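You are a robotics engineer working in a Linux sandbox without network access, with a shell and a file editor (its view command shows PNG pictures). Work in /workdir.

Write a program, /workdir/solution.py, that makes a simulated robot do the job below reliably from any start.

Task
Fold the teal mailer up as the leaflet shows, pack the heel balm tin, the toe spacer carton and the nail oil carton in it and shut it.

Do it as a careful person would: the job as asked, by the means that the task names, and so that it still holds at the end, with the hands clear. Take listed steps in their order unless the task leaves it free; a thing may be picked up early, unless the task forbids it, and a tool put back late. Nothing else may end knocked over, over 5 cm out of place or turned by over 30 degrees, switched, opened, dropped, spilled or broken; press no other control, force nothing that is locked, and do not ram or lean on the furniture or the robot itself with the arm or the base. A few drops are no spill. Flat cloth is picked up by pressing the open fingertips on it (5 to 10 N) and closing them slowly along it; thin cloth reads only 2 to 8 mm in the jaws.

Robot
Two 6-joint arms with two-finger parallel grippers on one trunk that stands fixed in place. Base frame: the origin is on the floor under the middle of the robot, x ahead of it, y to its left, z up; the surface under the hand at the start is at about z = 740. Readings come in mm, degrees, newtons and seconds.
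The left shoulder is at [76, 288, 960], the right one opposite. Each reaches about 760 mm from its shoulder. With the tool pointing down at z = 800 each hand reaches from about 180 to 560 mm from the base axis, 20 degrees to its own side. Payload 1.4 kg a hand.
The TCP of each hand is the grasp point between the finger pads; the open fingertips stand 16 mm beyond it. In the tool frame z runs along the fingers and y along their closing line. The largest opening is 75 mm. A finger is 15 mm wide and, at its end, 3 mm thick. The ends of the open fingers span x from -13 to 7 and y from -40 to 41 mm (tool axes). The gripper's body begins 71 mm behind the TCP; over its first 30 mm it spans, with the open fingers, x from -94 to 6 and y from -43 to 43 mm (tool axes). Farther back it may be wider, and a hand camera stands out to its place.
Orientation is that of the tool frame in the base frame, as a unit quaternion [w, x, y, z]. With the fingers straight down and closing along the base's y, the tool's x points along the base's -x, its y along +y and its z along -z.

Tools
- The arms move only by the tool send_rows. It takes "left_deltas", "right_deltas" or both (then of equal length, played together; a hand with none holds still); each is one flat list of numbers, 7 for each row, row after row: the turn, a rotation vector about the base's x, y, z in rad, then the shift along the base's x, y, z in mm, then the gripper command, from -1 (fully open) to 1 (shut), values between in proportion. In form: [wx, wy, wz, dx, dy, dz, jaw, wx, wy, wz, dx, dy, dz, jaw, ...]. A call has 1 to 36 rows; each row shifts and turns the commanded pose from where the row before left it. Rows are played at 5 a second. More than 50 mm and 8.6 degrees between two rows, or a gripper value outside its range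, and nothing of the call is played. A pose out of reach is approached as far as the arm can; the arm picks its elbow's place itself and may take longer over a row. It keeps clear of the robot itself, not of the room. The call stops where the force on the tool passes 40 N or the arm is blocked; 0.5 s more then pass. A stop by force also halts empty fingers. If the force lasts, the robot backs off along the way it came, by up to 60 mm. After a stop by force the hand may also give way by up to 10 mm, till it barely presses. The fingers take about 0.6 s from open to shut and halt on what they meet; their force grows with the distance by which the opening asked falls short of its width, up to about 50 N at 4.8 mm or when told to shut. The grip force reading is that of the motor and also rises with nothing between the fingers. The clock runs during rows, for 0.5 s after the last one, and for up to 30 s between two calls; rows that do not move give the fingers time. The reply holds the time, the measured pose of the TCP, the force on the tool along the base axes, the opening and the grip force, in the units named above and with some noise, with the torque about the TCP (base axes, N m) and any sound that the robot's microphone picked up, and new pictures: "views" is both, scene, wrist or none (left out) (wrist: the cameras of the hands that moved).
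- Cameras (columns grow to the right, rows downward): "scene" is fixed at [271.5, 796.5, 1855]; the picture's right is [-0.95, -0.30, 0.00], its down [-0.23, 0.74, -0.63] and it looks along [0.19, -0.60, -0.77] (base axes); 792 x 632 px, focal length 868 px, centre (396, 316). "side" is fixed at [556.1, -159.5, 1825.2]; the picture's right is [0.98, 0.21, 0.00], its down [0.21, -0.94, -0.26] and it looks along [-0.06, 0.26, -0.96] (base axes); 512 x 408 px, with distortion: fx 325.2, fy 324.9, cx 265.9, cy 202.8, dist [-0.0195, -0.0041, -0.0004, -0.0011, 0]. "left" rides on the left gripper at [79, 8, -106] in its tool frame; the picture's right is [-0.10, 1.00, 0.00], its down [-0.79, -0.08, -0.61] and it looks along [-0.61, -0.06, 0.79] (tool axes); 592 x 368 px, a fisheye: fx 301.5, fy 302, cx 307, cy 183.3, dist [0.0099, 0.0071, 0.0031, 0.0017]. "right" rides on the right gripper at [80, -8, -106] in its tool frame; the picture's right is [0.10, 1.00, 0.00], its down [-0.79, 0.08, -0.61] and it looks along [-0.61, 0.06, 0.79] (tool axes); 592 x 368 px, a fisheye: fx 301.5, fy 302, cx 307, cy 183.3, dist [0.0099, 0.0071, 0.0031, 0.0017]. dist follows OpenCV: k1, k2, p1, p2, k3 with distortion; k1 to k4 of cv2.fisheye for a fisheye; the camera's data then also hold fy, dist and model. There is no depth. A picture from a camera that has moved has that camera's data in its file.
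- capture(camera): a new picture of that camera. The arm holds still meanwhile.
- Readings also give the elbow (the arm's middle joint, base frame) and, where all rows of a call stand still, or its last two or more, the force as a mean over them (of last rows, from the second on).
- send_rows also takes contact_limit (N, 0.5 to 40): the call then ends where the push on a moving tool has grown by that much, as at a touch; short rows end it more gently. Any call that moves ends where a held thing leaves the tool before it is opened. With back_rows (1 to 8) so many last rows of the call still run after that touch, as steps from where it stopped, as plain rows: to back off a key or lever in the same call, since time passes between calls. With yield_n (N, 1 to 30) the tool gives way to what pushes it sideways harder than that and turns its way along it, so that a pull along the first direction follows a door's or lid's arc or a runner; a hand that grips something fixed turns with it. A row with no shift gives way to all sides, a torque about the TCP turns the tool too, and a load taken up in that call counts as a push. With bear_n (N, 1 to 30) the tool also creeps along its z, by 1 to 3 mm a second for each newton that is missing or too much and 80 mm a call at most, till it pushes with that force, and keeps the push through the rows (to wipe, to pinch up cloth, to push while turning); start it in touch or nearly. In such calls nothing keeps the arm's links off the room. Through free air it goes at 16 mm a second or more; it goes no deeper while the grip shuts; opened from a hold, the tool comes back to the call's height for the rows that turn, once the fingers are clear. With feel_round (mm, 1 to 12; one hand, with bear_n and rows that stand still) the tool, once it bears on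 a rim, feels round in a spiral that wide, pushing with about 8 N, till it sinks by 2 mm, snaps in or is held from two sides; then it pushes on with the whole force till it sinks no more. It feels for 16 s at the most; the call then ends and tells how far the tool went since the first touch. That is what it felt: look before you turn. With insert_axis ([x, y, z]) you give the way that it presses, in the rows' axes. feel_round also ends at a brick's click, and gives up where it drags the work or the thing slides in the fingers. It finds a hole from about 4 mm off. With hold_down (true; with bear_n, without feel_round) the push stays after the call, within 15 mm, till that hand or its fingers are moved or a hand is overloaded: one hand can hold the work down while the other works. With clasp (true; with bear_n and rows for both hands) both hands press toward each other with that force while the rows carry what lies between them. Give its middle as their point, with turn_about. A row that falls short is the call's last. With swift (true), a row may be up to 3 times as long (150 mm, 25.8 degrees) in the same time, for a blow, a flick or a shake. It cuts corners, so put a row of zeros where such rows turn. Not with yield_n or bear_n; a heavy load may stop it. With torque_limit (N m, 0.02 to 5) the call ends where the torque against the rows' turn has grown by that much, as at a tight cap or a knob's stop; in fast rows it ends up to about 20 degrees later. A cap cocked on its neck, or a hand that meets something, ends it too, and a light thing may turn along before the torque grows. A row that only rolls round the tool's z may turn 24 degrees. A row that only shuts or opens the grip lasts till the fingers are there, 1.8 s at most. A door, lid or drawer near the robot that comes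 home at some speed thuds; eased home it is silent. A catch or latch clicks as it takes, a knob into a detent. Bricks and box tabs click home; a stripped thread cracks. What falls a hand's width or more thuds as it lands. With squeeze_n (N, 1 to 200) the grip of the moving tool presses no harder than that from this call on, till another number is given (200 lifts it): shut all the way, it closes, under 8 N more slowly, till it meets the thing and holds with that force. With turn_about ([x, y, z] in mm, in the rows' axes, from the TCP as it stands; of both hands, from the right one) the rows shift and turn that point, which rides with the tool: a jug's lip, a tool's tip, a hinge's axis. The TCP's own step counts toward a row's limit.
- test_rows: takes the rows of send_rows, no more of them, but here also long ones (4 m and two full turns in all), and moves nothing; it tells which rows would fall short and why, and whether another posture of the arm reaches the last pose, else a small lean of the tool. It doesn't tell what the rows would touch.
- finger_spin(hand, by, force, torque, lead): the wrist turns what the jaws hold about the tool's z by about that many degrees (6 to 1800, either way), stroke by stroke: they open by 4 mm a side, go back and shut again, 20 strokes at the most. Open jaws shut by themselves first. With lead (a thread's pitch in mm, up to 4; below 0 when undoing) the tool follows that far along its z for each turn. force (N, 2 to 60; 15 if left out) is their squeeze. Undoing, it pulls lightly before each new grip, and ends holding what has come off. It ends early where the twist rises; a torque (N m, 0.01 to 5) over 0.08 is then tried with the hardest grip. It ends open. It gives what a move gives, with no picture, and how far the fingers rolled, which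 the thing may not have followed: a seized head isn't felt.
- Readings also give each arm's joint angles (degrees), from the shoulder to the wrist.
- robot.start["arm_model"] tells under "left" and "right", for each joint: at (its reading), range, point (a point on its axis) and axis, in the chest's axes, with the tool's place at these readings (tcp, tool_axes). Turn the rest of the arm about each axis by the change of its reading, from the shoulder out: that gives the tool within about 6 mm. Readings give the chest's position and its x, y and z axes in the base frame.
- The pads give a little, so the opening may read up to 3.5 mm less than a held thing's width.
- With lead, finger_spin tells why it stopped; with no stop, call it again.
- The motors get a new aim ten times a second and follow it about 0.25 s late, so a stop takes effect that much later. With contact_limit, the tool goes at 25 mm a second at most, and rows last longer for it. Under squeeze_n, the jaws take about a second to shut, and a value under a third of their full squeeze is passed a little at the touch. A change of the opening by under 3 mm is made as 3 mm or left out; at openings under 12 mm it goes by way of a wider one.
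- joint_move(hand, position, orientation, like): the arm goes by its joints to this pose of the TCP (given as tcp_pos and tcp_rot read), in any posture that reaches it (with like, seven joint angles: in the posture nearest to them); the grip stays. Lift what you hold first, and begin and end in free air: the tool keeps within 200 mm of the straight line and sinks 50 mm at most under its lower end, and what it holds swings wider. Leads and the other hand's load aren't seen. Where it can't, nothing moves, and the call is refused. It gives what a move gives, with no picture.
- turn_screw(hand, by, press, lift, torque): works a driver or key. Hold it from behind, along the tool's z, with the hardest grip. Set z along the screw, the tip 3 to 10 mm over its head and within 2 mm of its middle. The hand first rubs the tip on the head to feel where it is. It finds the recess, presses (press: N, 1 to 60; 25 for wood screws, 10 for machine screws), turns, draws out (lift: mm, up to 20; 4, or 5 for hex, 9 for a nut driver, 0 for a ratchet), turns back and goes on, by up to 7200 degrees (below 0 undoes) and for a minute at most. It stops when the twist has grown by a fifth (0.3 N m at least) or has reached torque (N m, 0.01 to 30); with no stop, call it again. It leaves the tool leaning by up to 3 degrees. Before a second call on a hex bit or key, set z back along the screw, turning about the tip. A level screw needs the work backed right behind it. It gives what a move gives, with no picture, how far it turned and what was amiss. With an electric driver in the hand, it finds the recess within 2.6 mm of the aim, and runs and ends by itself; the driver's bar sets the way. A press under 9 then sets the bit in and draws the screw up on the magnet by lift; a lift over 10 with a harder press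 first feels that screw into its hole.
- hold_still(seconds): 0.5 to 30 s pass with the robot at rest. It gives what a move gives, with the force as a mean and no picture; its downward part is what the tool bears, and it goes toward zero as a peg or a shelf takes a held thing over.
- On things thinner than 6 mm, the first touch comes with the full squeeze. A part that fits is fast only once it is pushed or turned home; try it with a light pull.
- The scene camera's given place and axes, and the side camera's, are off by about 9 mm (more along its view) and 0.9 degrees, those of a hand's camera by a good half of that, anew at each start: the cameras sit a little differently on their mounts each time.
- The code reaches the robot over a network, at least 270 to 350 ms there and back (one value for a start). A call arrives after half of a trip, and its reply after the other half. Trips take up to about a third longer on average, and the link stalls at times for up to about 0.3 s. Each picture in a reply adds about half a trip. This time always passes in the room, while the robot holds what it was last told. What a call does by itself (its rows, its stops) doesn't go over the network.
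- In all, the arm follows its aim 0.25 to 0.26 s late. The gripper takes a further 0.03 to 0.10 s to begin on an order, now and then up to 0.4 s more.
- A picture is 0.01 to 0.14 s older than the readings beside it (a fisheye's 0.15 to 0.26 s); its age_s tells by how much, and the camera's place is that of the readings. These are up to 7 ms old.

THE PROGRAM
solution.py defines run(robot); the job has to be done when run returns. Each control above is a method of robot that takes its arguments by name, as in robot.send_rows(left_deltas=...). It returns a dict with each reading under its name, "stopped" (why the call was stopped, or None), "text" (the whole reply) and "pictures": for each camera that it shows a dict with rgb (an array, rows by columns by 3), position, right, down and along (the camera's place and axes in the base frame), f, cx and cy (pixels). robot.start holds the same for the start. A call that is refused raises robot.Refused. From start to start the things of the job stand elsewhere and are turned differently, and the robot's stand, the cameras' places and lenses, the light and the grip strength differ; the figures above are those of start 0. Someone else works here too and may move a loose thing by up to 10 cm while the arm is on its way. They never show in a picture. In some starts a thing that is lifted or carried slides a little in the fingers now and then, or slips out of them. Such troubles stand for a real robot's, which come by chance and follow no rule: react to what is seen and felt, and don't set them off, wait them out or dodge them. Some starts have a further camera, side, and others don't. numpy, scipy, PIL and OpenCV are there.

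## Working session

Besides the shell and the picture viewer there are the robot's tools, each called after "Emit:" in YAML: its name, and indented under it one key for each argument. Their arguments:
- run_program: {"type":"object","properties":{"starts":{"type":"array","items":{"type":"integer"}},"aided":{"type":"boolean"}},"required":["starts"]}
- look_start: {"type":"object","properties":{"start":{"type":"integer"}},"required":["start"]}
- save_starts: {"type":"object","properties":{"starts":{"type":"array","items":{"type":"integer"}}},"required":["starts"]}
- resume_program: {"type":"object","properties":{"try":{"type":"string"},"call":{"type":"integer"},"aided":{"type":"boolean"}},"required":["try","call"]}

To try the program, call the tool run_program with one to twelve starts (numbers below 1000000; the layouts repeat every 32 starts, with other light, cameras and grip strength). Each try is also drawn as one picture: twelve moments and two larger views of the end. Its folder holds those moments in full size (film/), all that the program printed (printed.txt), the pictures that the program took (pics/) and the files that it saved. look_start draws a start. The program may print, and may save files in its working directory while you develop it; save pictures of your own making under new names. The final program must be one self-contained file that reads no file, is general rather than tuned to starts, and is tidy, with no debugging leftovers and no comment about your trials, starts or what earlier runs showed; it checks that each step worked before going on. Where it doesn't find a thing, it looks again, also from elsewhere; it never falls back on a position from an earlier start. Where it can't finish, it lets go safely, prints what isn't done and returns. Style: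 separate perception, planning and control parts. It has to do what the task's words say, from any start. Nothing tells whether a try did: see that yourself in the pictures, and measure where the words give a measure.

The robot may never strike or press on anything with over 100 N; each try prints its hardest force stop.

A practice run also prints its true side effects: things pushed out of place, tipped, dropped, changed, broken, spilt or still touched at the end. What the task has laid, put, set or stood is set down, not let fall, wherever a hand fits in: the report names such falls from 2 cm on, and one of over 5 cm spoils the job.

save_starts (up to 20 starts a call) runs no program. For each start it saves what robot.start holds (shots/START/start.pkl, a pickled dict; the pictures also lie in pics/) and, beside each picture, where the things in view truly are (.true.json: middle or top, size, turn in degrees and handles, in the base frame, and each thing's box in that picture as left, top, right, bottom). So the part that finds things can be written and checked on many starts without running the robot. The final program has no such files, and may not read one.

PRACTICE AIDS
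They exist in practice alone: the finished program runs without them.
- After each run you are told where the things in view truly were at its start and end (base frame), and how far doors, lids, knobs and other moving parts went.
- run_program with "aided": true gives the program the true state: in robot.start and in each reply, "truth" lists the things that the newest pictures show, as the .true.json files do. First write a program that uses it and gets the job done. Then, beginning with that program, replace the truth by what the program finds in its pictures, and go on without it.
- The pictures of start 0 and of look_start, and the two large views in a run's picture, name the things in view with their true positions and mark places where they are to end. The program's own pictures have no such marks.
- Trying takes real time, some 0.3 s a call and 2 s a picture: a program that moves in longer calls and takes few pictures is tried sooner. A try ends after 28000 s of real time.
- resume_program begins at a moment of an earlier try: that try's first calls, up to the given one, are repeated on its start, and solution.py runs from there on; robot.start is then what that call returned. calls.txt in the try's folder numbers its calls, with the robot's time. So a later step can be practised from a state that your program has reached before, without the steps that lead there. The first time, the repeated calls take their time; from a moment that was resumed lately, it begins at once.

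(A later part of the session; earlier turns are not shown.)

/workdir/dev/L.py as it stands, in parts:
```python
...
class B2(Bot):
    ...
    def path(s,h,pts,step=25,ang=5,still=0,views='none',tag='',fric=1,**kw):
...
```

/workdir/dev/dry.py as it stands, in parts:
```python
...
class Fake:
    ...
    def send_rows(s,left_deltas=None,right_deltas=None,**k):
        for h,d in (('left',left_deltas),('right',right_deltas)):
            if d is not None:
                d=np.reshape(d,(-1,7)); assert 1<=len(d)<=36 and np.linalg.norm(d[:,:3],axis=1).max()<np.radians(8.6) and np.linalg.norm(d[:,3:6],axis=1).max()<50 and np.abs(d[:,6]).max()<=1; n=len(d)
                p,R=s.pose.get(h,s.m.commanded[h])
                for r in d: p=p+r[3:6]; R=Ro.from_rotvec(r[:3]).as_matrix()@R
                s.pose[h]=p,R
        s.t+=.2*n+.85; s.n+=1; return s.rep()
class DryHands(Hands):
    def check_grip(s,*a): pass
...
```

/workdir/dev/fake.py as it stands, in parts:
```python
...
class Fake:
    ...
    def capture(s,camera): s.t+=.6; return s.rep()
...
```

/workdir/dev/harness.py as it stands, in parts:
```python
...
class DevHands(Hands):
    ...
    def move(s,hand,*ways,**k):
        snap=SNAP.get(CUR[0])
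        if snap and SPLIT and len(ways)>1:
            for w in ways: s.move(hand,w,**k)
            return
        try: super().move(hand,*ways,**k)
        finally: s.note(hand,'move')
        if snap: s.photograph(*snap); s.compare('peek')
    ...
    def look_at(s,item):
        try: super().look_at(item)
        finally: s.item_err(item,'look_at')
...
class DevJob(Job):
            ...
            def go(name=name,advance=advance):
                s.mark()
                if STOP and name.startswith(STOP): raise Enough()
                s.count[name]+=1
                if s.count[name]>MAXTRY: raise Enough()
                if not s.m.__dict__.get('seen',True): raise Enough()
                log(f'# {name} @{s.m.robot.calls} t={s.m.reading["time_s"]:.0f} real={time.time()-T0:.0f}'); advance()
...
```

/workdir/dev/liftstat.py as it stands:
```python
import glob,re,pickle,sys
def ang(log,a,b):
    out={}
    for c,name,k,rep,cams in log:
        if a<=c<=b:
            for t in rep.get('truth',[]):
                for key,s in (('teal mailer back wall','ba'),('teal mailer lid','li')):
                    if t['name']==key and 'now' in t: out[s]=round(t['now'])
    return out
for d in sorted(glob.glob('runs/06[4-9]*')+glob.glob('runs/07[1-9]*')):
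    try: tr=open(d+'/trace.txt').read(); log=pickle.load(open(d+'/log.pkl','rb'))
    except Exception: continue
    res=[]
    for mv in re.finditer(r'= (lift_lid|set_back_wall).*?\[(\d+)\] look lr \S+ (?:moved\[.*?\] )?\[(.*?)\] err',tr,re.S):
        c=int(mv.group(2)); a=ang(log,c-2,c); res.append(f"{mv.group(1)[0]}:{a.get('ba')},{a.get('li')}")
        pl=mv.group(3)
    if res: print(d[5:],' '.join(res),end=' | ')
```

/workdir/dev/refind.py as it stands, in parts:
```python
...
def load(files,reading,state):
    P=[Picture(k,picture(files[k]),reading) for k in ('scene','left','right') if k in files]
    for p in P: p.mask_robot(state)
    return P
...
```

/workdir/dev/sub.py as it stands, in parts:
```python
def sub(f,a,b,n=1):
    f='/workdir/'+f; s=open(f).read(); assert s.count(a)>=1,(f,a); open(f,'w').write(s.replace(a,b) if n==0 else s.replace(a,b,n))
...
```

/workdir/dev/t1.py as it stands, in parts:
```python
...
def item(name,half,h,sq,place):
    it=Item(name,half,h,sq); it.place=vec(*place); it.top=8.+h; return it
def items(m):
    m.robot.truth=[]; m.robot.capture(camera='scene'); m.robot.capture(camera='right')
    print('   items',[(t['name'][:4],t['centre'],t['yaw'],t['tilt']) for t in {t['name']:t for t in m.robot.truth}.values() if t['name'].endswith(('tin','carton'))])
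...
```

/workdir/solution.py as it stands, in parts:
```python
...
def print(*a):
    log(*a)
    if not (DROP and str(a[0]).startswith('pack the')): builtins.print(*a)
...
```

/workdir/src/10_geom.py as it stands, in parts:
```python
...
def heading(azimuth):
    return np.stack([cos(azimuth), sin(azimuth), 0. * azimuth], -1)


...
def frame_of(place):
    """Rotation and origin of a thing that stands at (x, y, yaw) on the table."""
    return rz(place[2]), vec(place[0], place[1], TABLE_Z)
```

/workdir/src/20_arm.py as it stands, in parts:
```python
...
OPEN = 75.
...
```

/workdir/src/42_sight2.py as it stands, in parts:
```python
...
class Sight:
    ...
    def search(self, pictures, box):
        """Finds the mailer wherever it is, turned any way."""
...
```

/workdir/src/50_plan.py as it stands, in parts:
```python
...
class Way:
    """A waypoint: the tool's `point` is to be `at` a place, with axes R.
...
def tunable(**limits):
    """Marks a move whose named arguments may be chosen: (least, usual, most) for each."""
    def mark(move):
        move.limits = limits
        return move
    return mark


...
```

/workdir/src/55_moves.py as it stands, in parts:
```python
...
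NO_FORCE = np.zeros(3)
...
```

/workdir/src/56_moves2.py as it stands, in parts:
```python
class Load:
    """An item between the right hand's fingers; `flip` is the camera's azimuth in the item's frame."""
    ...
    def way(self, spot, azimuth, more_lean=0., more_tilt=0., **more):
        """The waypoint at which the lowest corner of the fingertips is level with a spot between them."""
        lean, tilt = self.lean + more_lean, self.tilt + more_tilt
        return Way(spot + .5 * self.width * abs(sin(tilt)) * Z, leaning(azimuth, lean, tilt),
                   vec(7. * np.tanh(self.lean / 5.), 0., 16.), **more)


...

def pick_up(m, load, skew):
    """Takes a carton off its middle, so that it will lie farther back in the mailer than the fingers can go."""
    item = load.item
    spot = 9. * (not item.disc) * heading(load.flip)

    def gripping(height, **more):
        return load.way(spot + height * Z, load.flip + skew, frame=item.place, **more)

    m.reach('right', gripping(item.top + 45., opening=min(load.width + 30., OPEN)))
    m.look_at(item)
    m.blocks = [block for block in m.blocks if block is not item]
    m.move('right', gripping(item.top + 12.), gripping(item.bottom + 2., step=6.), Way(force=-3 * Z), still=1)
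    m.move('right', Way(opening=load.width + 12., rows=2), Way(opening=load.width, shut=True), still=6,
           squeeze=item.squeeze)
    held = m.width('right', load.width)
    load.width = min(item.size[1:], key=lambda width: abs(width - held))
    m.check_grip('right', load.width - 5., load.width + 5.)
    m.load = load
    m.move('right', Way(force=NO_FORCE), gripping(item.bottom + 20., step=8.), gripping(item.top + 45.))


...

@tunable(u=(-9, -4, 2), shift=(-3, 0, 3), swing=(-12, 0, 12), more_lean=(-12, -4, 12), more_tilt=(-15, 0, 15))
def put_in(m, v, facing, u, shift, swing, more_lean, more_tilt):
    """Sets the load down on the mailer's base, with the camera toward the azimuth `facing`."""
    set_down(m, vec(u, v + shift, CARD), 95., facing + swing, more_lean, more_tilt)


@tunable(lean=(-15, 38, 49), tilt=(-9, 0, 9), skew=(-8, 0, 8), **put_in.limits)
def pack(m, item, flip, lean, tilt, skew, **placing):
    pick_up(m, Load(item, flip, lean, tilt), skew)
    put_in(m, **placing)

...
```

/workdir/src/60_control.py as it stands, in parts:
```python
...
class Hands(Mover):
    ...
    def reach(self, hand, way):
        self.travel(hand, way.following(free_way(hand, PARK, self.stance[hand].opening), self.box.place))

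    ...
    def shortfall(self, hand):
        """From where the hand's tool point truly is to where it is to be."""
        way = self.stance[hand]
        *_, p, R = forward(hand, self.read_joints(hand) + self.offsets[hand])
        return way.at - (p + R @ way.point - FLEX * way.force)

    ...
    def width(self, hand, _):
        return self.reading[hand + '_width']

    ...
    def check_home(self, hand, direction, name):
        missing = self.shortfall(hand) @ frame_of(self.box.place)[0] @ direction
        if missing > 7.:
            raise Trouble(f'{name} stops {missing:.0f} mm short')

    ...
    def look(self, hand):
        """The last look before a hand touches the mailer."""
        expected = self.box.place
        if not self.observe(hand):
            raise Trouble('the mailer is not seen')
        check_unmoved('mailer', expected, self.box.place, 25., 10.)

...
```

View /workdir/v/a.png

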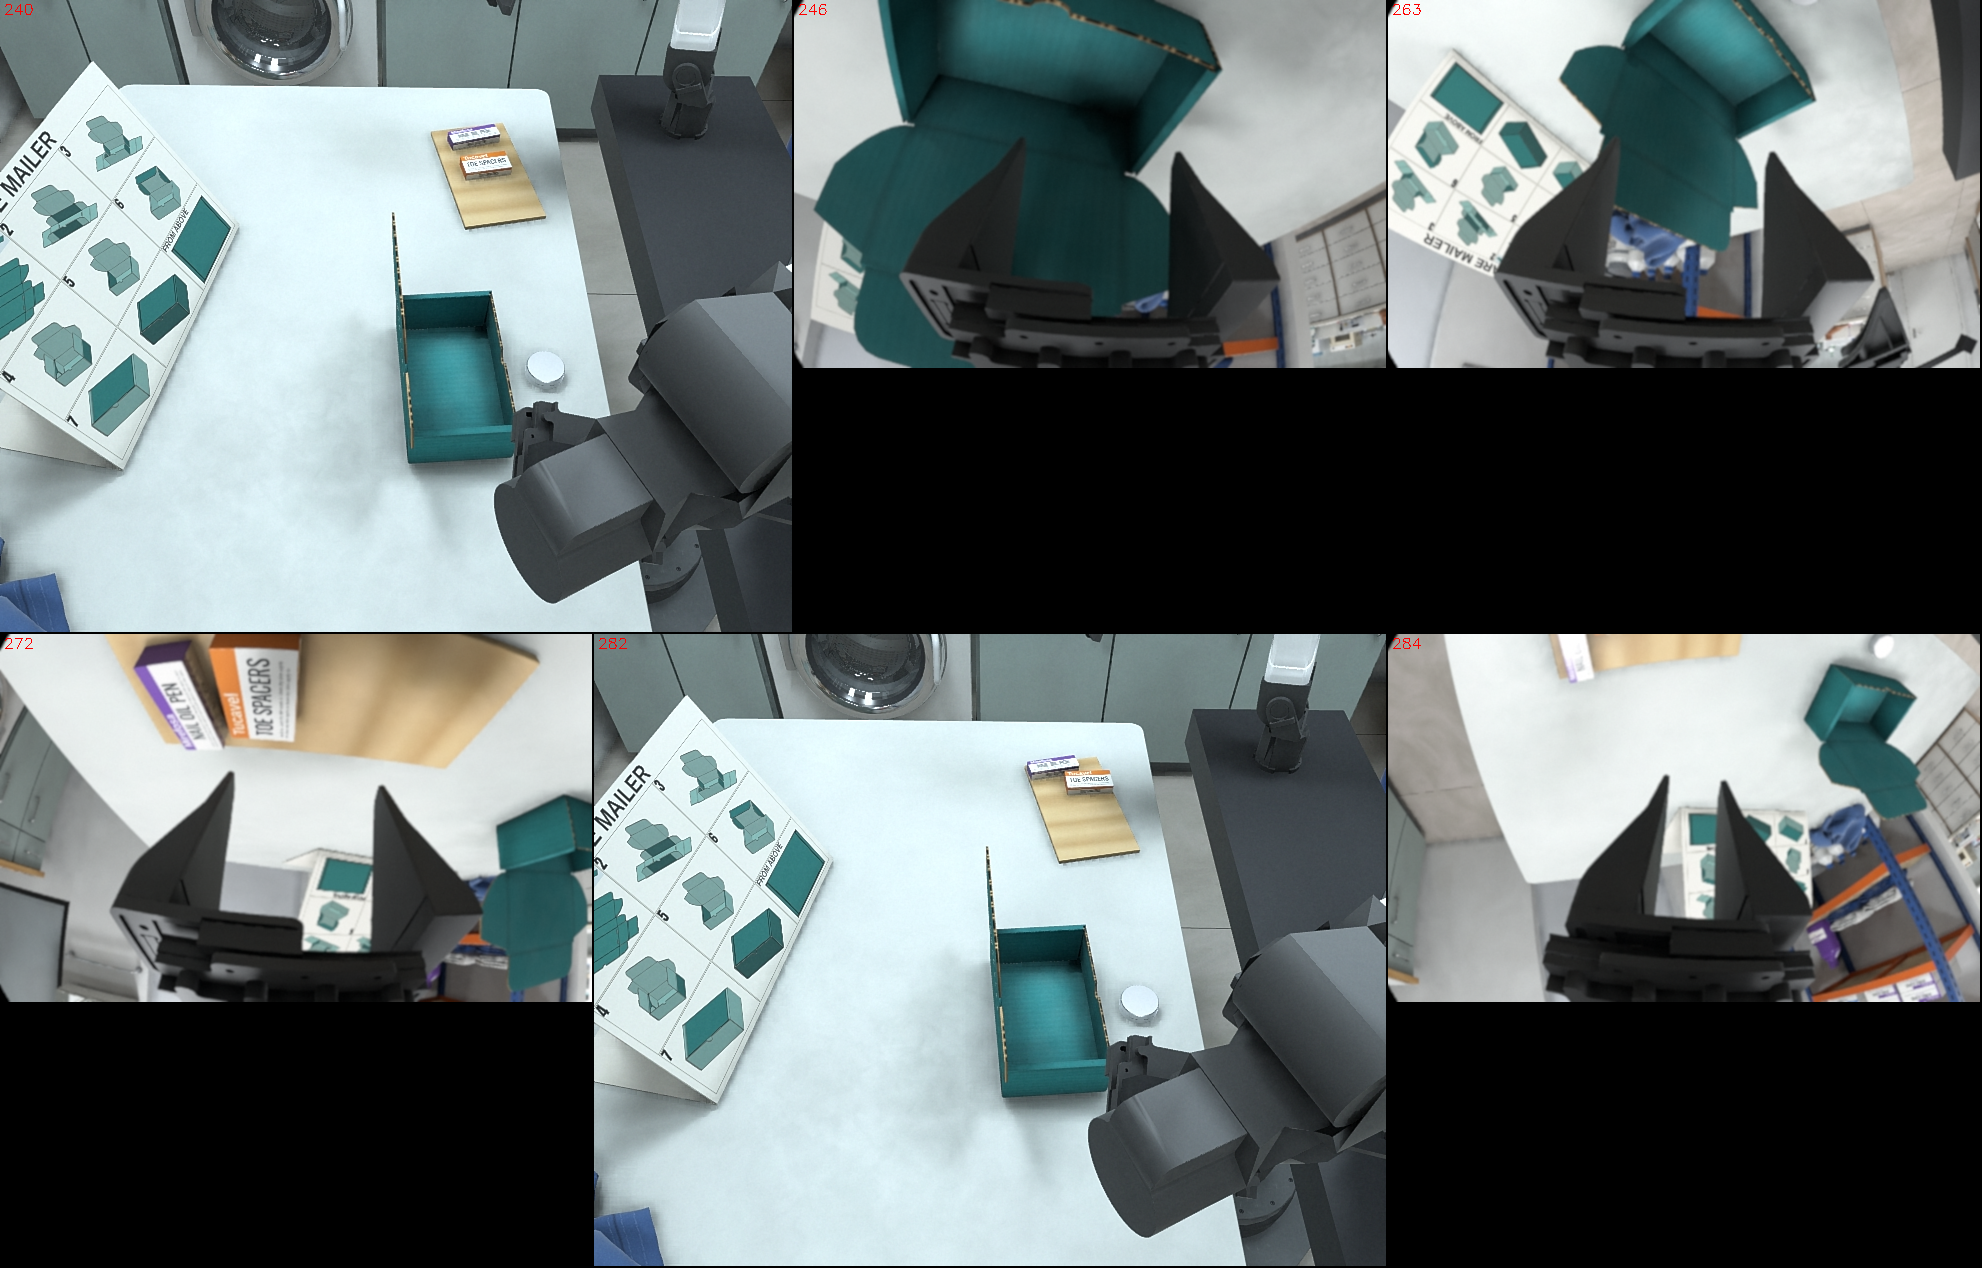

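```bash
cd /workdir && cp -r src src_ctx17a && python3 - <<'E'
import pickle, numpy as np
log=pickle.load(open('/workdir/runs/077_start134/log.pkl','rb'))
e=[e for e in log if e[0]==333][0]
rows=np.array(e[2]['right_deltas']).reshape(-1,7)
open('/workdir/solution.py','w').write(f'''
import numpy as np
ROWS=np.array({rows.tolist()})
def show(tag,r): print(tag, r['stopped'], r['right_tcp_pos'], r['right_force'], r['right_joint angles'])
def run(robot):
    rows=np.vstack([ROWS[:7]]+[ROWS[7:8]*np.r_[[.2]*6,1]]*5)
    for i,row in enumerate(rows):
        r=robot.send_rows(right_deltas=row.tolist(),views='none'); show(('slow',i),r)
        if r['stopped']: return
    robot.capture(camera='right'); robot.capture(camera='side')
    back=(ROWS*np.r_[[-1]*6,1])[::-1]
    r=robot.send_rows(right_deltas=back.ravel().tolist(),views='none'); show('back',r)
    r=robot.send_rows(right_deltas=np.vstack([rows,ROWS[8:]]).ravel().tolist(),views='none'); show('medium',r)
    if r['stopped']: return
    r=robot.send_rows(right_deltas=back.ravel().tolist(),views='none'); show('back',r)
    for k in range(3):
        r=robot.send_rows(right_deltas=ROWS.ravel().tolist(),views='none'); show('fast',r)
        if r['stopped']: return
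        r=robot.send_rows(right_deltas=back.ravel().tolist(),views='none'); show('back',r)
''')
E
```

```text
(no output)
```

Emit:
resume_program:
  try: "077_start134"
  call: 332

```text
start 134: the program ran to its end; ended at 798 s after 23 calls; force stops 0; side effects: none; picture: runs/078_start134/film.png
truly, at the start (base frame, mm): teal mailer middle [470.0, 353.0, 741.0], turned -74.0 degrees; heel balm tin middle [423.0, -137.0, 756.0], turned -63.0 degrees; teal mailer inside top [474.0, 354.0, 743.0], turned -74.0 degrees; toe spacer carton middle [492.0, -94.0, 756.0], turned -58.0 degrees; nail oil carton middle [556.0, -55.0, 757.0], turned -53.0 degrees; teal mailer front wall middle [381.0, 328.0, 741.0], turned to 0.0 degrees (shut 90.0, open 0.0); teal mailer right front ear middle [416.0, 206.0, 741.0], turned to -0.0 degrees (shut 90.0, open 0.0); teal mailer left front ear middle [347.0, 451.0, 741.0], turned to -0.0 degrees (shut 90.0, open 0.0); teal mailer right outer wall middle [507.0, 223.0, 741.0], turned to 0.0 degrees (shut 90.0, open 0.0); teal mailer right wall top middle [516.0, 190.0, 741.0], turned to 0.0 degrees (shut 90.0, open 0.0); teal mailer left outer wall middle [433.0, 483.0, 741.0], turned to 0.0 degrees (shut 90.0, open 0.0); teal mailer right inner wall middle [526.0, 157.0, 741.0], turned to 0.0 degrees (shut 90.0, open 0.0); teal mailer left wall top middle [424.0, 517.0, 741.0], turned to 0.0 degrees (shut 90.0, open 0.0); teal mailer back wall middle [560.0, 379.0, 741.0], turned to -0.0 degrees (shut 90.0, open 0.0); teal mailer right back ear middle [593.0, 256.0, 741.0], turned to 0.0 degrees (shut 90.0, open 0.0); teal mailer left inner wall middle [414.0, 550.0, 741.0], turned to 0.0 degrees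 (shut 90.0, open 0.0)
truly, at the end (base frame, mm): teal mailer middle [396.0, 89.0, 741.0], turned -86.0 degrees; heel balm tin middle [392.0, 136.0, 751.0], turned -78.0 degrees; teal mailer inside top [400.0, 89.0, 743.0], turned -86.0 degrees; toe spacer carton middle [400.0, 33.0, 751.0], turned -177.0 degrees; nail oil carton middle [556.0, -54.0, 757.0], turned -53.0 degrees; order board middle [490.0, -96.0, 744.0], turned -58.0 degrees; teal mailer right lid wing middle [470.0, -22.0, 865.0], turned to 1.0 degrees (shut 90.0, open 0.0); teal mailer right back ear middle [437.0, -9.0, 772.0], turned to 89.5 degrees (shut 90.0, open 0.0); teal mailer right wall top middle [403.0, -11.0, 805.0], turned to 84.3 degrees (shut 90.0, open 0.0); teal mailer right outer wall middle [403.0, -14.0, 773.0], turned to 89.6 degrees (shut 90.0, open 0.0); teal mailer right inner wall middle [403.0, -7.0, 774.0], turned to 95.1 degrees (shut 90.0, open 0.0); teal mailer back wall middle [458.0, 93.0, 773.0], turned to 89.6 degrees (shut 90.0, open 0.0); teal mailer lid middle [463.0, 93.0, 864.0], turned to -3.8 degrees (shut 90.0, open 0.0); teal mailer right front ear middle [369.0, -13.0, 772.0], turned to 89.5 degrees (shut 90.0, open 0.0); teal mailer tuck flap middle [470.0, 94.0, 952.0], turned to -1.1 degrees (shut 90.0, open 0.0); teal mailer left lid wing middle [455.0, 208.0, 865.0], turned to 1.2 degrees (shut 90.0, open 0.0)
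truly, parts that move: teal mailer front wall turns from 90 (shut) to 0 (open) degrees: 0 at the start, 0 to 144.4 on the way, 89 at the end; teal mailer right front ear turns from 90 (shut) to 0 (open) degrees: -0 at the start, -13.6 to 169 on the way, 89.5 at the end; teal mailer left front ear turns from 90 (shut) to 0 (open) degrees: -0 at the start, -13.6 to 167.1 on the way, 89.5 at the end; teal mailer right outer wall turns from 90 (shut) to 0 (open) degrees: 0 at the start, 0 to 90.3 on the way, 89.6 at the end; teal mailer right wall top turns from 90 (shut) to 0 (open) degrees: 0 at the start, 0 to 96.8 on the way, 84.3 at the end; teal mailer left outer wall turns from 90 (shut) to 0 (open) degrees: 0 at the start, 0 to 90.3 on the way, 89.6 at the end; teal mailer right inner wall turns from 90 (shut) to 0 (open) degrees: 0 at the start, 0 to 110.1 on the way, 95.1 at the end; teal mailer left wall top turns from 90 (shut) to 0 (open) degrees: 0 at the start, 0 to 98.2 on the way, 83.5 at the end
('slow', 0) None [556.0, -58.8, 816.8] [6.3, 2.5, 2.8] [20.2, 73.2, 0.0, 26.9, 76.3, 56.8, -102.9]
('slow', 1) None [559.1, -58.2, 812.2] [-2.5, -2.7, 6.3] [19.8, 75.4, 0.0, 23.8, 77.3, 55.8, -103.2]
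('slow', 2) None [559.0, -57.3, 812.3] [6.6, -0.8, 6.2] [19.7, 73.8, 0.0, 27.1, 75.1, 54.9, -103.2]
('slow', 3) None [558.7, -57.1, 811.0] [-6.3, -3.0, 6.5] [19.6, 73.7, 0.0, 27.7, 74.6, 54.5, -103.1]
('slow', 4) None [560.8, -56.0, 810.8] [-0.6, -3.7, 9.1] [19.5, 73.7, 0.0, 28.1, 73.8, 54.0, -103.0]
('slow', 5) None [562.3, -55.4, 810.2] [0.6, -3.0, 10.7] [19.4, 73.7, 0.0, 28.3, 73.1, 53.6, -102.9]
('slow', 6) None [557.1, -58.3, 769.5] [-0.8, -0.8, 5.5] [20.0, 76.3, 0.0, 31.5, 69.4, 56.2, -103.3]
('slow', 7) None [556.9, -58.2, 769.5] [-5.3, -2.1, 2.2] [20.1, 76.6, 0.0, 30.8, 69.9, 56.5, -103.3]
('slow', 8) None [557.0, -58.4, 769.4] [-1.4, -1.3, 3.9] [20.1, 76.5, 0.0, 31.0, 69.8, 56.6, -103.3]
('slow', 9) None [556.9, -58.4, 769.4] [3.6, 1.0, 5.1] [20.1, 76.2, 0.0, 31.5, 69.4, 56.6, -103.3]
('slow', 10) None [556.8, -58.4, 769.2] [0.9, 0.7, 5.1] [20.1, 76.3, 0.0, 31.5, 69.4, 56.6, -103.3]
('slow', 11) None [556.9, -58.3, 769.1] [2.8, 0.9, 5.7] [20.2, 76.7, 0.0, 30.6, 70.0, 56.7, -103.3]
back None [555.8, -60.1, 815.2] [-2.5, -0.6, -0.2] [20.2, 76.6, 0.0, 20.3, 80.4, 57.3, -102.8]
medium None [558.4, -58.6, 769.6] [0.3, 0.3, 5.9] [20.3, 75.7, 0.0, 32.4, 68.6, 57.5, -103.6]
back None [555.1, -60.7, 819.7] [-3.4, -1.1, 0.0] [20.2, 76.1, 0.0, 20.1, 81.2, 57.5, -103.3]
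fast None [556.9, -59.7, 769.2] [3.8, 1.3, 7.3] [20.3, 75.2, 0.0, 33.4, 68.3, 57.6, -103.6]
back None [552.5, -60.4, 812.8] [-2.0, -0.5, -1.7] [20.5, 75.5, 0.0, 22.8, 79.6, 57.7, -102.9]
fast None [558.2, -59.7, 769.3] [-0.1, 0.5, 6.3] [20.2, 75.9, 0.0, 32.1, 69.0, 57.5, -103.6]
back None [553.2, -61.2, 813.5] [4.9, 0.9, -0.5] [20.2, 75.2, 0.0, 23.5, 79.2, 57.4, -103.1]
fast None [555.2, -61.4, 768.8] [2.7, 0.8, 6.2] [20.2, 76.4, 0.0, 31.1, 70.4, 57.6, -103.5]
back None [552.4, -62.1, 810.3] [6.8, 2.2, -0.8] [20.2, 74.4, 0.0, 25.8, 77.8, 57.3, -103.1]
```

```bash
cd /workdir && cat dev/dry.py; cat mk.sh; sed -n 1,60p src/55_moves.py; grep -n "def holds" -B1 -A6 src/30_mailer.py
```

```text
"""dry run with perfect sight: python3 dev/dry.py starts..."""
import os; os.environ['OPENBLAS_NUM_THREADS']='1'; os.environ['OMP_NUM_THREADS']='1'
exec(open('/workdir/dev/top.py').read().split("if __name__")[0])
from scipy.spatial.transform import Rotation as Ro
cv2.setNumThreads(1)
class Fake:
    class Refused(Exception): pass
    def __init__(s,start): s.pose={}; s.start=start; s.t=0; s.n=0; s.pics=0; s.m=None
    def rep(s):
        r=dict(time_s=s.t,stopped=None,text='',pictures={})
        for h in SIDE:
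            p,R=s.pose.get(h,s.m.commanded[h]); q=Ro.from_matrix(R).as_quat()
            r.update({h+'_tcp_pos':list(p),h+'_tcp_rot':[q[3],*q[:3]],h+'_force':[0,0,0],h+'_width':s.m.stance[h].opening})
        return r
    def send_rows(s,left_deltas=None,right_deltas=None,**k):
        for h,d in (('left',left_deltas),('right',right_deltas)):
            if d is not None:
                d=np.reshape(d,(-1,7)); assert 1<=len(d)<=36 and np.linalg.norm(d[:,:3],axis=1).max()<np.radians(8.6) and np.linalg.norm(d[:,3:6],axis=1).max()<50 and np.abs(d[:,6]).max()<=1; n=len(d)
                p,R=s.pose.get(h,s.m.commanded[h])
                for r in d: p=p+r[3:6]; R=Ro.from_rotvec(r[:3]).as_matrix()@R
                s.pose[h]=p,R
        s.t+=.2*n+.85; s.n+=1; return s.rep()
class DryHands(Hands):
    def check_grip(s,*a): pass
    def until_clicks(s,c,a): return a[:1]
    def observe(s,*h): s.robot.pics+=1+len(h); return True
    def look_at(s,i): s.robot.pics+=1
    def move(s,hand,*w,**k):
        super().move(hand,*w,**k)
        if s.load: st=s.stance['right']; s.true[s.load.item.name]=vec(*st.at[:2],np.degrees(np.arctan2(st.R[0,1],-st.R[1,1]))-s.load.flip)
class DryJob(Job):
    def survey(s):
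        n=s.n; s.stand_back(); s.board.place=board(n).place; s.m.true={i.name:vec(*layout(n)[i.name]['centre'][:2],layout(n)[i.name]['yaw']) for i in s.items}
        for i in s.items: s.spot(i)
        s.m.blocks=[s.board,*s.items]; s.floorplan=Floorplan(EDGE[n],max(np.vstack(s.box.outlines())[:,0].max()+25.,700.))
    def find_board(s,seeds):
        s.m.blocks=[s.board,*s.items]
        if s.count['board']==1:
            s.count['board']+=1; d=30*unit((shoulder('right')-s.board.place)*(X+Y)); s.board.place+=d; s.m.true[s.tin.name]+=d
    def spot(s,i): s.note(i,s.m.true[i.name],0); return True
    def attempt(s,move,options,least):
        t=time.time(); c,room=tune(s.m,move,options); y=why(s.m,move,c,1)
        if V or room<(LIM if room>=least else 99): print(f'  {s.n} {move.__name__} {y}{"" if room>=least else " REFUSED"} at',np.round(s.box.place).astype(int),*([show({k:v for k,v in c.items() if k!='item'}),f'{time.time()-t:.1f}s'] if V else []))
        if room>=least:
            move(s.m,**c); s.log.append(move.__name__)
            if 'route' in c: s.boxes.append(s.box.folded({}))
        return room>=least
V=os.environ.get('V'); LIM=float(os.environ.get('LIM',-6))
def dry(n,setup=None):
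    f=Fake(pickle.load(open(f'/workdir/shots/{n}/start.pkl','rb'))); m=f.m=DryHands(f,Sight()); m.box.place=vec(*start_place(n)); j=DryJob(m); j.n=n; j.log=[]; j.boxes=[]
    if setup: setup(j)
    t=time.time(); left=j.work(); print(n,'LEFT' if left else 'ok',left[:1],f'{time.time()-t:.0f}s robot {f.t:.0f}s calls {f.n} pics {f.pics}',*(np.round(b.place).astype(int) for b in j.boxes),flush=True); return j
if sys.argv[0].endswith('dry.py'):
    for n in sys.argv[1:]: dry(int(n))
# usage: sh mk.sh 'python settings'
cd /workdir; cat src/[0-8]*.py dev/harness.py | sed 's/^        if fit.agreement < .45:/        self.fit = fit\n&/' > solution.py; printf '%s\n' "$1" >> solution.py; python3 -c "exec(open('solution.py').read())"
# ======================================================================
# Planning: the moves
# ======================================================================

NO_FORCE = np.zeros(3)


def rest_after(angle):
    """Where a crease comes to rest after it was folded this far."""
    return max(0.56 * (angle - 7.), 0.)


def posture(lean_u, lean_v, camera):
    """Tool axes: the hand leans over the mailer by these angles, its camera toward an azimuth."""
    return rotation(vec(-lean_v, lean_u, 0.)) @ rz(camera + 180.) @ DOWN


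def leaning(azimuth, lean, tilt):
    """Tool axes with the camera toward an azimuth; the hand leans that way, and tilts across it."""
    return rz(azimuth) @ rx(tilt) @ ry(lean) @ rz(180.) @ DOWN


def tip_corner(R, direction):
    """The point of the shut fingertips that leads in this direction."""
    d = direction @ R
    return vec(.5 + 6.5 * np.tanh(8. * d[0]), 3. * np.tanh(8. * d[1]), 16.)


class Fork:
    """The two fingers astride a panel's free edge, closing across its crease.

    The outer finger is the one beyond the edge.  `camera` (1 or -1) is the side
    of the hand's camera and `lean` the hand's lean along the crease, toward it.
    """

    def __init__(self, name, camera, lean, along):
        panel = PANELS[INDEX[name]]
        self.name, self.azimuth, self.camera, self.lean = name, panel.inward, camera, lean
        self.inward = heading(panel.inward)
        self.crease = panel.crease + along * panel.axis + CARD / 2 * Z
        self.length = ((panel.crease - panel.corners) @ self.inward).max()

    def axes(self, tilt):
        """The hand leans outward, over the free edge, by tilt."""
        return (rz(self.azimuth) @ ry(-tilt) @ rx(-self.camera * self.lean)
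                @ rz(180. + 90. * self.camera) @ DOWN)

    def outer(self, opening):
        return vec(.5 + 6.5 * np.tanh(self.lean / 5.), -self.camera * opening / 2, 16.)

    def inner(self, opening):
        return self.outer(-opening)

    def ray(self, angle):
        return sin(angle) * Z - cos(angle) * self.inward

    def on_panel(self, angle, radius):
        return self.crease + radius * self.ray(angle)


127-
128:    def holds(self, thing):
129-        return bool((np.abs(self.relative(thing.place)[:2]) < (HALF_DEPTH - 10., HALF_WIDTH - 15.)).all())
130-
131-    def in_line(self, name):
132-        """A panel and those of its flaps that are not yet folded."""
133-        return [name] + [p.name for p in PANELS if p.parent == name and abs(self[p.name]) < 20.]
134-
```

```bash
cd /workdir && cat > dev/shortstat.py <<'E'
import glob,re,sys,collections,numpy as np
S=collections.defaultdict(list)
for g in sys.argv[1:]:
  for f in sorted(glob.glob(f'/workdir/runs/{g}_start*/trace.txt')):
    cur=None
    for l in open(f):
        m=re.match(r' = (\w+) ',l)
        if m and 'REFUSED' not in l: cur=m.group(1); k=0
        if l.startswith('#') or not l.startswith(' '): cur=None
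        m=re.search(r'~(\d+) (move|travel) (\w) at \[([-\d ]+)\] short \[([-\d ]+)\]',l)
        if m and cur:
            s=np.array(m.group(5).split(),float); S[cur,k,m.group(2)].append((s[2],np.hypot(*s[:2]),f.split('/')[-2]+':'+m.group(1))); k+=1
for key,v in sorted(S.items()):
    z=np.array([a[0] for a in v]); h=np.array([a[1] for a in v])
    if z.min()<-9 or h.max()>22 or key[0]=='pack' and len(v)>20: print(key,len(v),'z pct',np.percentile(z,[0,5,50,100]).round(),v[z.argmin()][2],'| xy',np.percentile(h,[50,100]).round(),v[h.argmax()][2])
E
python3 dev/shortstat.py 068 069 070 077; python3 dev/liftstat.py | tail -12
```

```text
('carry', 1, 'move') 76 z pct [-32. -28.  -6.   5.] 069_start32:45 | xy [ 8. 54.] 069_start42:35
('drag_blank', 2, 'move') 15 z pct [-3. -3. -2.  0.] 068_start34:13 | xy [18. 36.] 069_start46:13
('fold_back_ear', 0, 'travel') 71 z pct [-12.  -5.  -2.   4.] 068_start29:143 | xy [2. 7.] 068_start27:162
('lead_tuck_in', 5, 'move') 32 z pct [-16. -15. -12.  -7.] 077_start137:416 | xy [17. 23.] 077_start135:399
('lead_tuck_in', 8, 'move') 32 z pct [-13. -13. -10.   7.] 068_start29:369 | xy [ 9. 14.] 077_start136:412
('pack', 0, 'travel') 135 z pct [-6. -3.  1.  9.] 077_start130:318 | xy [ 3. 10.] 077_start132:353
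('pack', 1, 'move') 127 z pct [-40.  -3.   2.   5.] 077_start134:347 | xy [ 3. 23.] 077_start139:273
('pack', 2, 'move') 126 z pct [-14.   0.   3.   5.] 077_start134:348 | xy [ 4. 30.] 077_start139:274
('pack', 3, 'move') 121 z pct [-5. -2.  1. 22.] 068_start33:293 | xy [ 2. 12.] 068_start38:262
('pack', 4, 'travel') 118 z pct [-6. -3.  0.  7.] 068_start33:294 | xy [2. 7.] 077_start134:318
('pack', 5, 'move') 94 z pct [-8. -2.  1.  3.] 077_start132:302 | xy [3. 8.] 077_start134:421
('pack', 6, 'move') 88 z pct [-4. -2.  2.  6.] 077_start131:347 | xy [3. 7.] 077_start138:371
('pack', 7, 'travel') 88 z pct [-7. -4. -1.  9.] 077_start133:325 | xy [2. 7.] 077_start130:311
('pry_up', 15, 'move') 42 z pct [-10.  -6.  -3.  17.] 068_start28:26 | xy [ 6. 13.] 068_start27:26
('pry_up', 17, 'move') 10 z pct [-10.  -9.  -2.  22.] 068_start29:30 | xy [ 7. 13.] 068_start19:28
('set_back_wall', 4, 'move') 34 z pct [-12. -10.  -8.  -6.] 068_start30:80 | xy [ 9. 12.] 068_start31:78
('set_back_wall', 5, 'move') 34 z pct [-10.  -7.  -6.  -4.] 068_start30:81 | xy [ 8. 12.] 068_start31:79
('set_front_wall', 1, 'move') 34 z pct [-13. -11.  -9.  -4.] 068_start31:48 | xy [11. 16.] 068_start33:78
('slide', 0, 'move') 68 z pct [-6. -5. -3. -1.] 068_start31:235 | xy [ 5. 30.] 069_start47:227
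068_start19 l:17,None s:92,0 | 068_start24 l:17,None s:92,-2 | 068_start27 l:17,None s:92,0 | 068_start28 l:18,None s:92,0 | 068_start29 l:17,None s:95,0 | 068_start30 l:17,None s:96,-5 | 068_start31 l:17,None s:92,-3 | 068_start33 l:11,None l:18,None s:91,-1 | 068_start34 l:17,None s:92,-2 | 068_start35 l:17,None s:95,1 | 068_start36 l:17,None s:95,-1 | 068_start38 l:17,None s:93,-1 | 069_start32 l:11,None s:93,0 | 069_start37 l:18,None s:91,0 | 069_start39 l:17,None s:92,-2 | 069_start40 l:18,None s:92,-3 | 069_start41 l:11,None l:18,None s:92,0 | 069_start42 l:17,None s:93,-3 | 069_start43 l:18,None s:93,-2 | 069_start44 l:17,None s:92,-3 | 069_start45 l:17,0 s:94,0 | 069_start46 l:16,None s:93,-2 | 069_start47 l:17,None s:92,-2 | 069_start48 l:17,None s:93,-2 | 071_start61 l:17,None s:93,-2 | 071_start62 l:17,None s:93,-2 | 071_start63 l:17,None s:93,-3 | 071_start64 l:17,None s:92,0 | 071_start65 l:17,None s:93,-2 | 071_start66 l:18,None s:93,-2 | 071_start67 l:16,None s:92,-2 | 071_start68 l:4,None l:5,None s:29,86 s:60,74 s:95,24 | 073_start62 s:96,-3 | 074_start68 l:1,None | 075_start68 l:12,None l:19,None | 076_start68 s:97,5 | 077_start130 l:4,None l:18,None s:93,-2 | 077_start131 l:18,None s:92,0 | 077_start132 l:17,None s:92,-3 | 077_start133 l:12,None s:92,-2 | 077_start134 l:10,None l:18,None s:94,-3 | 077_start135 l:17,None s:93,-2 | 077_start136 l:18,None s:92,-2 | 077_start137 l:17,None s:92,0 | 077_start138 l:9,None l:18,None s:92,-2 | 077_start139 l:18,None s:93,0 | 
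```

```bash
cd /workdir && grep -h -A4 " = carry" runs/069_start32/trace.txt runs/069_start42/trace.txt | cut -c1-160 | head -30; grep -n "^def hold" -B2 -A62 src/55_moves.py; grep -n "^def press_down" -A24 src/55_moves.py
```

```text
 = carry Ltrunk=10@0/23 lean=15 along=-70 tilt=5 left camera=1 [415 120 89]
      ~42 travel l at [-137 -70 34] short [2 -0 -0] w 75.0
   [44] look l 0.97 [356 52 9] err [1 -7 -1] fr=16(+1) 
      ~45 move l at [-122 -70 1] short [-30 10 -32] w 2.8
      ~46 move l at [-67 -70 46] short [2 3 3] w 2.5
--
 = carry Rik=11@0/25 lean=10 along=0 tilt=13 left camera=1 [380 70 0]
      ~97 travel l at [-112 -0 70] short [3 1 -3] w 44.5
   [99] look l 0.96 [414 142 97] err [3 -8 -1] fr=60(+1) 
      ~100 move l at [-84 -0 11] short [-7 0 -4] w 2.2
      ~101 move l at [-67 -0 18] short [-1 1 -0] w 2.2
--
 = carry Ltrunk=11@0/28 lean=7 along=67 tilt=5 left camera=1 [415 140 89]
      ~32 travel l at [-135 67 40] short [-0 -1 -2] w 75.0
   [34] look l 0.97 [372 155 -13] err [-1 -2 -0]  
      ~35 move l at [-119 67 1] short [-54 3 -26] w 2.6
      ~36 move l at [-66 67 40] short [0 -0 2] w 2.4
--
 = carry Ltrunk=11@30/31 lean=10 along=55 tilt=13 left camera=1 [360 110 -3]
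      ~87 travel l at [-112 55 70] short [-5 -0 2] w 44.4
   [89] look l 0.93 [411 171 89] err [-2 -5 -0] fr=60(-0) 
      ~90 move l at [-85 55 11] short [-3 1 -3] w 2.2
      ~91 move l at [-67 55 18] short [2 1 1] w 2.0
179-
180-@tunable(lean=(-45, 10, 45), along=(-70, 0, 70), tilt=(5, 13, 35))
181:def hold(m, hand, camera, lean, along, tilt, route=()):
182-    """Takes the mailer by its front wall, slides it along a route of places and keeps hold of it."""
183-    fork = Fork('front', camera, lean, along)
184-    radius, rest = take_hold(m, hand, fork, tilt, 46. if m.box['front'] < 60. else 36.)
185-    m.grips[hand] = let_go, fork, radius, tilt, max(rest, rest_after(86.))
186-    m.move(hand, *swing_to(m, fork, radius, max(86.5, rest), force=-4 * Z))
187-    slide(m, hand, route)
188-
189-
190-@tunable()
191-def slide(m, hand, route):
192-    at, R = m.here(hand)
193-    m.move(hand, *(Way(at, R, force=-3 * Z, place=place, step=18., turn=5.) for place in route), Way(force=-6 * Z))
194-
195-
196-def release(m, hand):
197-    """Ends whatever hold the hand has on the mailer."""
198-    if hand in m.grips:
199-        how, *arguments = m.grips.pop(hand)
200-        how(m, hand, *arguments)
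201-
202-
203-@tunable(**hold.limits)
204-def carry(m, hand, **how):
205-    hold(m, hand, **how)
206-    release(m, hand)
207-
208-
209-@tunable(lean=(-30, 4, 30), along=(-50, 45, 50), tilt=(20, 20, 45))
210-def set_front_wall(m, hand, camera, lean, along, tilt, angle):
211-    """Folds the front wall so far over that it springs back to upright."""
212-    fork = Fork('front', camera, lean, along)
213-    radius, _ = take_hold(m, hand, fork, tilt, 34.)
214-    m.move(hand, *swing_to(m, fork, radius, angle, force=-5 * Z), still=2)
215-    let_go(m, hand, fork, radius, tilt, rest_after(angle))
216-
217-
218-def lift_off(m, hand, distance=40.):
219-    at, R = m.here(hand)
220-    m.move(hand, Way(force=NO_FORCE), Way(at + 10 * Z, step=10.), Way(at + 10 * Z - distance * R[:, 2]))
221-
222-
223-@tunable(back=(0, 50, 60), up=(0, 20, 70))
224-def back_away(m, hand, back, up):
225-    at, R = m.here(hand)
226-    m.move(hand, Way(at + up * Z - back * R[:, 2], step=15.))
227-
228-
229-def fingertip_on(m, name, u, v, folds, R, force, **more):
230-    """The waypoint at which the shut fingertips have pushed a panel to these angles."""
231-    spot, normal = m.box.folded(folds).on_panel(name, u, v)
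232-    return Way(spot - CARD / 2 * normal, R, tip_corner(R, normal), force=force * normal, folds=folds, **more)
233-
234-
235-@tunable(u=(-25, -21, -14), v=(10, 27, 50), lean_u=(-42, -38, -30), lean_v=(-10, 12, 25), camera=(70, 80, 100))
236-def pin_for_lid(m, u, v, lean_u, lean_v, camera):
237-    """The right hand pins the base, leaning away from the lid, which will come to lie against it."""
238-    touch = dict.fromkeys(('front', 'lid', 'tuck', 'left wing', 'right wing'), WITH_PALM)
239-    press_down(m, 'right', vec(u, v, CARD), posture(-14., lean_v, camera), 0., 22.)
240-    m.move('right', Way(R=posture(lean_u, lean_v, camera), touch=touch,
241-                        folds={'front': min(m.box['front'], 100. + lean_u)}))
242-    m.grips['right'] = lift_off, 140.
243-    m.imagine({'back': 142., 'lid': -30.})
61:def press_down(m, hand, spot, R, opening, force):
62-    """Pins something flat to the table with the fingertips."""
63-    m.reach(hand, Way(spot + 35 * Z, R, tip_corner(R, -Z), opening))
64-    m.look(hand)
65-    m.move(hand, Way(spot + 6 * Z, R, step=12.), Way(spot, step=3.), Way(force=-force * Z))
66-
67-
68-@tunable(u=(-30, 30, 150), v=(-60, 0, 60), lean=(-25, 0, 25), camera=(0, 180, 360))
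69-def drag_blank(m, hand, route, u, v, lean, camera):
70-    """Slides the flat blank under the open fingertips."""
71-    press_down(m, hand, vec(u, v, CARD), leaning(camera, lean, 0.), OPEN, 13.)
72-    spot, R = m.here(hand)
73-    ways, last = [], m.box.place
74-    for place in route:
75-        forth = unit((place - last) * (X + Y)) @ rz(place[2])
76-        ways.append(Way(spot, R, force=4.5 * forth - 13 * Z, place=place, step=12.))
77-        last = place
78-    m.move(hand, *ways, still=2)
79-    m.push_home(hand, forth, 10.)
80-    m.move(hand, Way(force=NO_FORCE), Way(spot + 35 * Z))
81-
82-
83-def land_on(m, hand, spot, force):
84-    """Sets the tool point down and presses; does so anew, aiming off, until it has met the spot's u."""
85-    aim = spot
```

```bash
cd /workdir && cat dev/sub.py | head -20; grep -n "pick_up\|Load(" dev/harness.py; python3 - <<'E'
import sys; sys.path.insert(0,'/workdir/dev')
from sub import *
f='/workdir/src/56_moves2.py'
s=open(f).read()
a=s.index('def pick_up(m, load, skew):'); b=s.index('@tunable(u=(-9, -4, 2)')
s=s[:a]+'''def descend(m, *stages):
    """Goes down stage by stage, so that a hand that is caught on something does not wind up and then strike."""
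    for ways in stages:
        m.move('right', *ways)
        m.check_home('right', -Z, 'the right hand', 10.)
    m.move('right', Way(force=-3 * Z, rows=2))


@tunable(lean=(-15, 38, 49), tilt=(-9, 0, 9), skew=(-8, 0, 8), spare=(8, 30, 30))
def pick_up(m, item, flip, lean, tilt, skew, spare):
    """Takes a carton off its middle, so that it will lie farther back in the mailer than the fingers can go."""
    load, spot = Load(item, flip, lean, tilt), 9. * (not item.disc) * heading(flip)

    def gripping(height, **more):
        return load.way(spot + height * Z, flip + skew, frame=item.place, **more)

    m.reach('right', gripping(item.top + 45., opening=min(load.width + spare, OPEN)))
    m.look_at(item)
    m.blocks = [block for block in m.blocks if block is not item]
    descend(m, [gripping(item.top + 12., step=12.)],
            [gripping(item.bottom + 2., step=6.), Way(opening=load.width + min(spare, 12.), rows=2)])
    m.move('right', Way(opening=load.width, shut=True), still=6, squeeze=item.squeeze)
    held = m.width('right', load.width)
    load.width = min(item.size[1:], key=lambda width: abs(width - held))
    m.check_grip('right', load.width - 5., load.width + 5.)
    m.load = load
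    m.move('right', Way(force=NO_FORCE), gripping(item.bottom + 20., step=8.), gripping(item.top + 45.))
    m.check_grip('right', 10., OPEN)


def set_down(m, spot, rise, *axes, frame=None):
    load = m.load

    def over(height, **more):
        return load.way(spot + height * Z, *axes, frame=frame, **more)

    m.reach('right', over(rise, shut=True))
    if frame is None:
        m.look('right')
    m.check_grip('right', 10., OPEN)
    descend(m, [over(rise - 10.), over(45., step=15.)], [over(25., step=10.), over(2., step=6.)])
    m.load = None
    m.move('right', Way(force=-Z, opening=load.width + 8., shut=False, rows=3), over(25., force=NO_FORCE, step=8.),
           over(rise))


'''+s[b:]
s=s.replace('''@tunable(lean=(-15, 38, 49), tilt=(-9, 0, 9), skew=(-8, 0, 8), **put_in.limits)
def pack(m, item, flip, lean, tilt, skew, **placing):
    pick_up(m, Load(item, flip, lean, tilt), skew)
''','''@tunable(**pick_up.limits, **put_in.limits)
def pack(m, item, flip, lean, tilt, skew, spare, **placing):
    pick_up(m, item, flip, lean, tilt, skew, spare)
''')
open(f,'w').write(s)
E
grep -n "check_home" src/*.py; grep -n "def why" -A14 dev/top.py
```

```text
def sub(f,a,b,n=1):
    f='/workdir/'+f; s=open(f).read(); assert s.count(a)>=1,(f,a); open(f,'w').write(s.replace(a,b) if n==0 else s.replace(a,b,n))
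def between(f,a,b,new):
    f='/workdir/'+f; s=open(f).read(); i=s.index(a); j=s.index(b,i) if b else len(s); open(f,'w').write(s[:i]+new+s[j:])
src/50_plan.py:198:    def check_home(self, *_):
src/56_moves2.py:29:        m.check_home('right', -Z, 'the right hand', 10.)
src/56_moves2.py:204:    m.check_home(hand, -Z, 'the lid')
src/60_control.py:224:    def check_home(self, hand, direction, name):
```

```bash
cd /workdir && python3 - <<'E'
import sys; sys.path.insert(0,'/workdir/dev')
from sub import *
f='src/56_moves2.py'
sub(f,'''        m.move('right', *ways)
        m.check_home('right', -Z, 'the right hand', 10.)
    m.move('right', Way(force=-3 * Z, rows=2))
''','''        m.check_home('right', -Z, 'the right hand', 12.)
        m.move('right', *ways)
''')
sub(f,'''            [gripping(item.bottom + 2., step=6.), Way(opening=load.width + min(spare, 12.), rows=2)])
''','''            [gripping(item.bottom + 2., step=6.), Way(opening=load.width + min(spare, 12.), rows=2)], [TOUCH_DOWN])
''')
sub(f,'''    descend(m, [over(rise - 10.), over(45., step=15.)], [over(25., step=10.), over(2., step=6.)])
''','''    descend(m, [over(rise - 10.), over(55., step=15.)], [over(25., step=15.)], [over(2., step=6.), TOUCH_DOWN])
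''')
sub('src/55_moves.py','NO_FORCE = np.zeros(3)\n','NO_FORCE = np.zeros(3)\nTOUCH_DOWN = Way(force=-3 * Z, rows=2)\n')
sub('src/60_control.py','''    def check_home(self, hand, direction, name):
        missing = self.shortfall(hand) @ frame_of(self.box.place)[0] @ direction
        if missing > 7.:
''','''    def check_down(self, hand, name, tolerance):
        missing = -self.shortfall(hand)[2]
        if missing > tolerance:
''')
sub('src/50_plan.py','def check_home(self, *_):','def check_down(self, *_):')
sub(f,"m.check_home('right', -Z, 'the right hand', 12.)","m.check_down('right', 'the right hand', 12.)")
sub(f,"m.check_home(hand, -Z, 'the lid')","m.check_down(hand, 'the lid', 7.)")
E
cat dev/top.py | head -30; grep -rn "def why" dev/*.py; grep -n "^def board" -A8 dev/*.py | head -14
```

```text
exec(open('/workdir/dev/off.py').read())
def topview(n,boxes=None,k=.2,label=''):
    im=np.full((int(760*k)+2,int(1300*k),3),255,np.uint8)
    pr=lambda P:np.round(np.c_[(680-np.array(P)[:,1])*k,(860-np.array(P)[:,0])*k]*8).astype(np.int32)
    cv2.fillPoly(im,[pr([(EDGE[n],-900),(EDGE[n],900),(0,900),(0,-900)])],(200,200,200),8,3)
    b=board(n); T,o=frame_of(b.place); cv2.fillPoly(im,[pr([o+T@vec(sx*120,sy*65,0) for sx,sy in((1,1),(1,-1),(-1,-1),(-1,1))])],(110,180,230),cv2.LINE_AA,3)
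    for nm,col in (('heel balm tin',(0,170,0)),('toe spacer carton',(0,90,255)),('nail oil carton',(160,0,120))): cv2.circle(im,tuple(pr([layout(n)[nm]['centre']])[0]),30,col,-1,8,3)
    for box,col in zip(boxes or [Mailer(start_place(n))],((140,140,0),(0,0,220),(220,0,0),(0,150,0))):
        for P in box.outlines(): cv2.polylines(im,[pr(P)],True,col,1,cv2.LINE_AA,3)
    for h in SIDE: cv2.circle(im,tuple(pr([shoulder(h)+50*X])[0]),30,(0,0,0),-1,8,3)
    cv2.putText(im,f'{n} {label}',(2,12),0,.45,(0,0,0),1); im[:,-1]=0; im[-1]=0; return im
def sheet(ims,cols,out='/workdir/v/a.png'):
    ims=list(ims)+[np.zeros_like(ims[0])]*(-len(ims)%cols); cv2.imwrite(out,np.vstack([np.hstack(ims[i:i+cols]) for i in range(0,len(ims),cols)]))
if __name__=='__main__' and sys.argv[0].endswith('top.py'):
    sheet([topview(n) for n in range(32)],6)
    for n in range(32):
        P=np.vstack(Mailer(start_place(n)).outlines()); b=board(n); T,o=frame_of(b.place); B=np.array([o+T@vec(sx*120,sy*65,0) for sx in(1,-1) for sy in(1,-1)])
        print(f'{n}:{EDGE[n]}/{P[:,0].min()-EDGE[n]:.0f}/{B[:,0].min()-EDGE[n]:.0f}/{P[:,0].max()-EDGE[n]:.0f}',end='  ')
dev/off.py:14:def why(w,move,c,k=3):
dev/off.py:8:def board(n):
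dev/off.py-9-    t=layout(n)['toe spacer carton']; return Block((*t['centre'][:2],t['yaw']+90),(120,65),26)
dev/off.py-10-def world(place,folds={},blocks=()):
dev/off.py-11-    return Mover(Mailer(place).folded(folds),{h:free_way(h,PARK,75.) for h in SIDE},list(blocks))
dev/off.py-12-def start_place(n):
dev/off.py-13-    m=layout(n)['teal mailer']; return (*m['centre'][:2],m['yaw']+90)
dev/off.py-14-def why(w,move,c,k=3):
dev/off.py-15-    r=Rehearsal(w); move(r,**c); M=r.margins(); o=np.argsort(M.min(0))[:k]
dev/off.py-16-    return ' '.join(f'{COLS[i]}={M[:,i].min():.0f}@{M[:,i].argmin()}/{len(M)}' for i in o)
```

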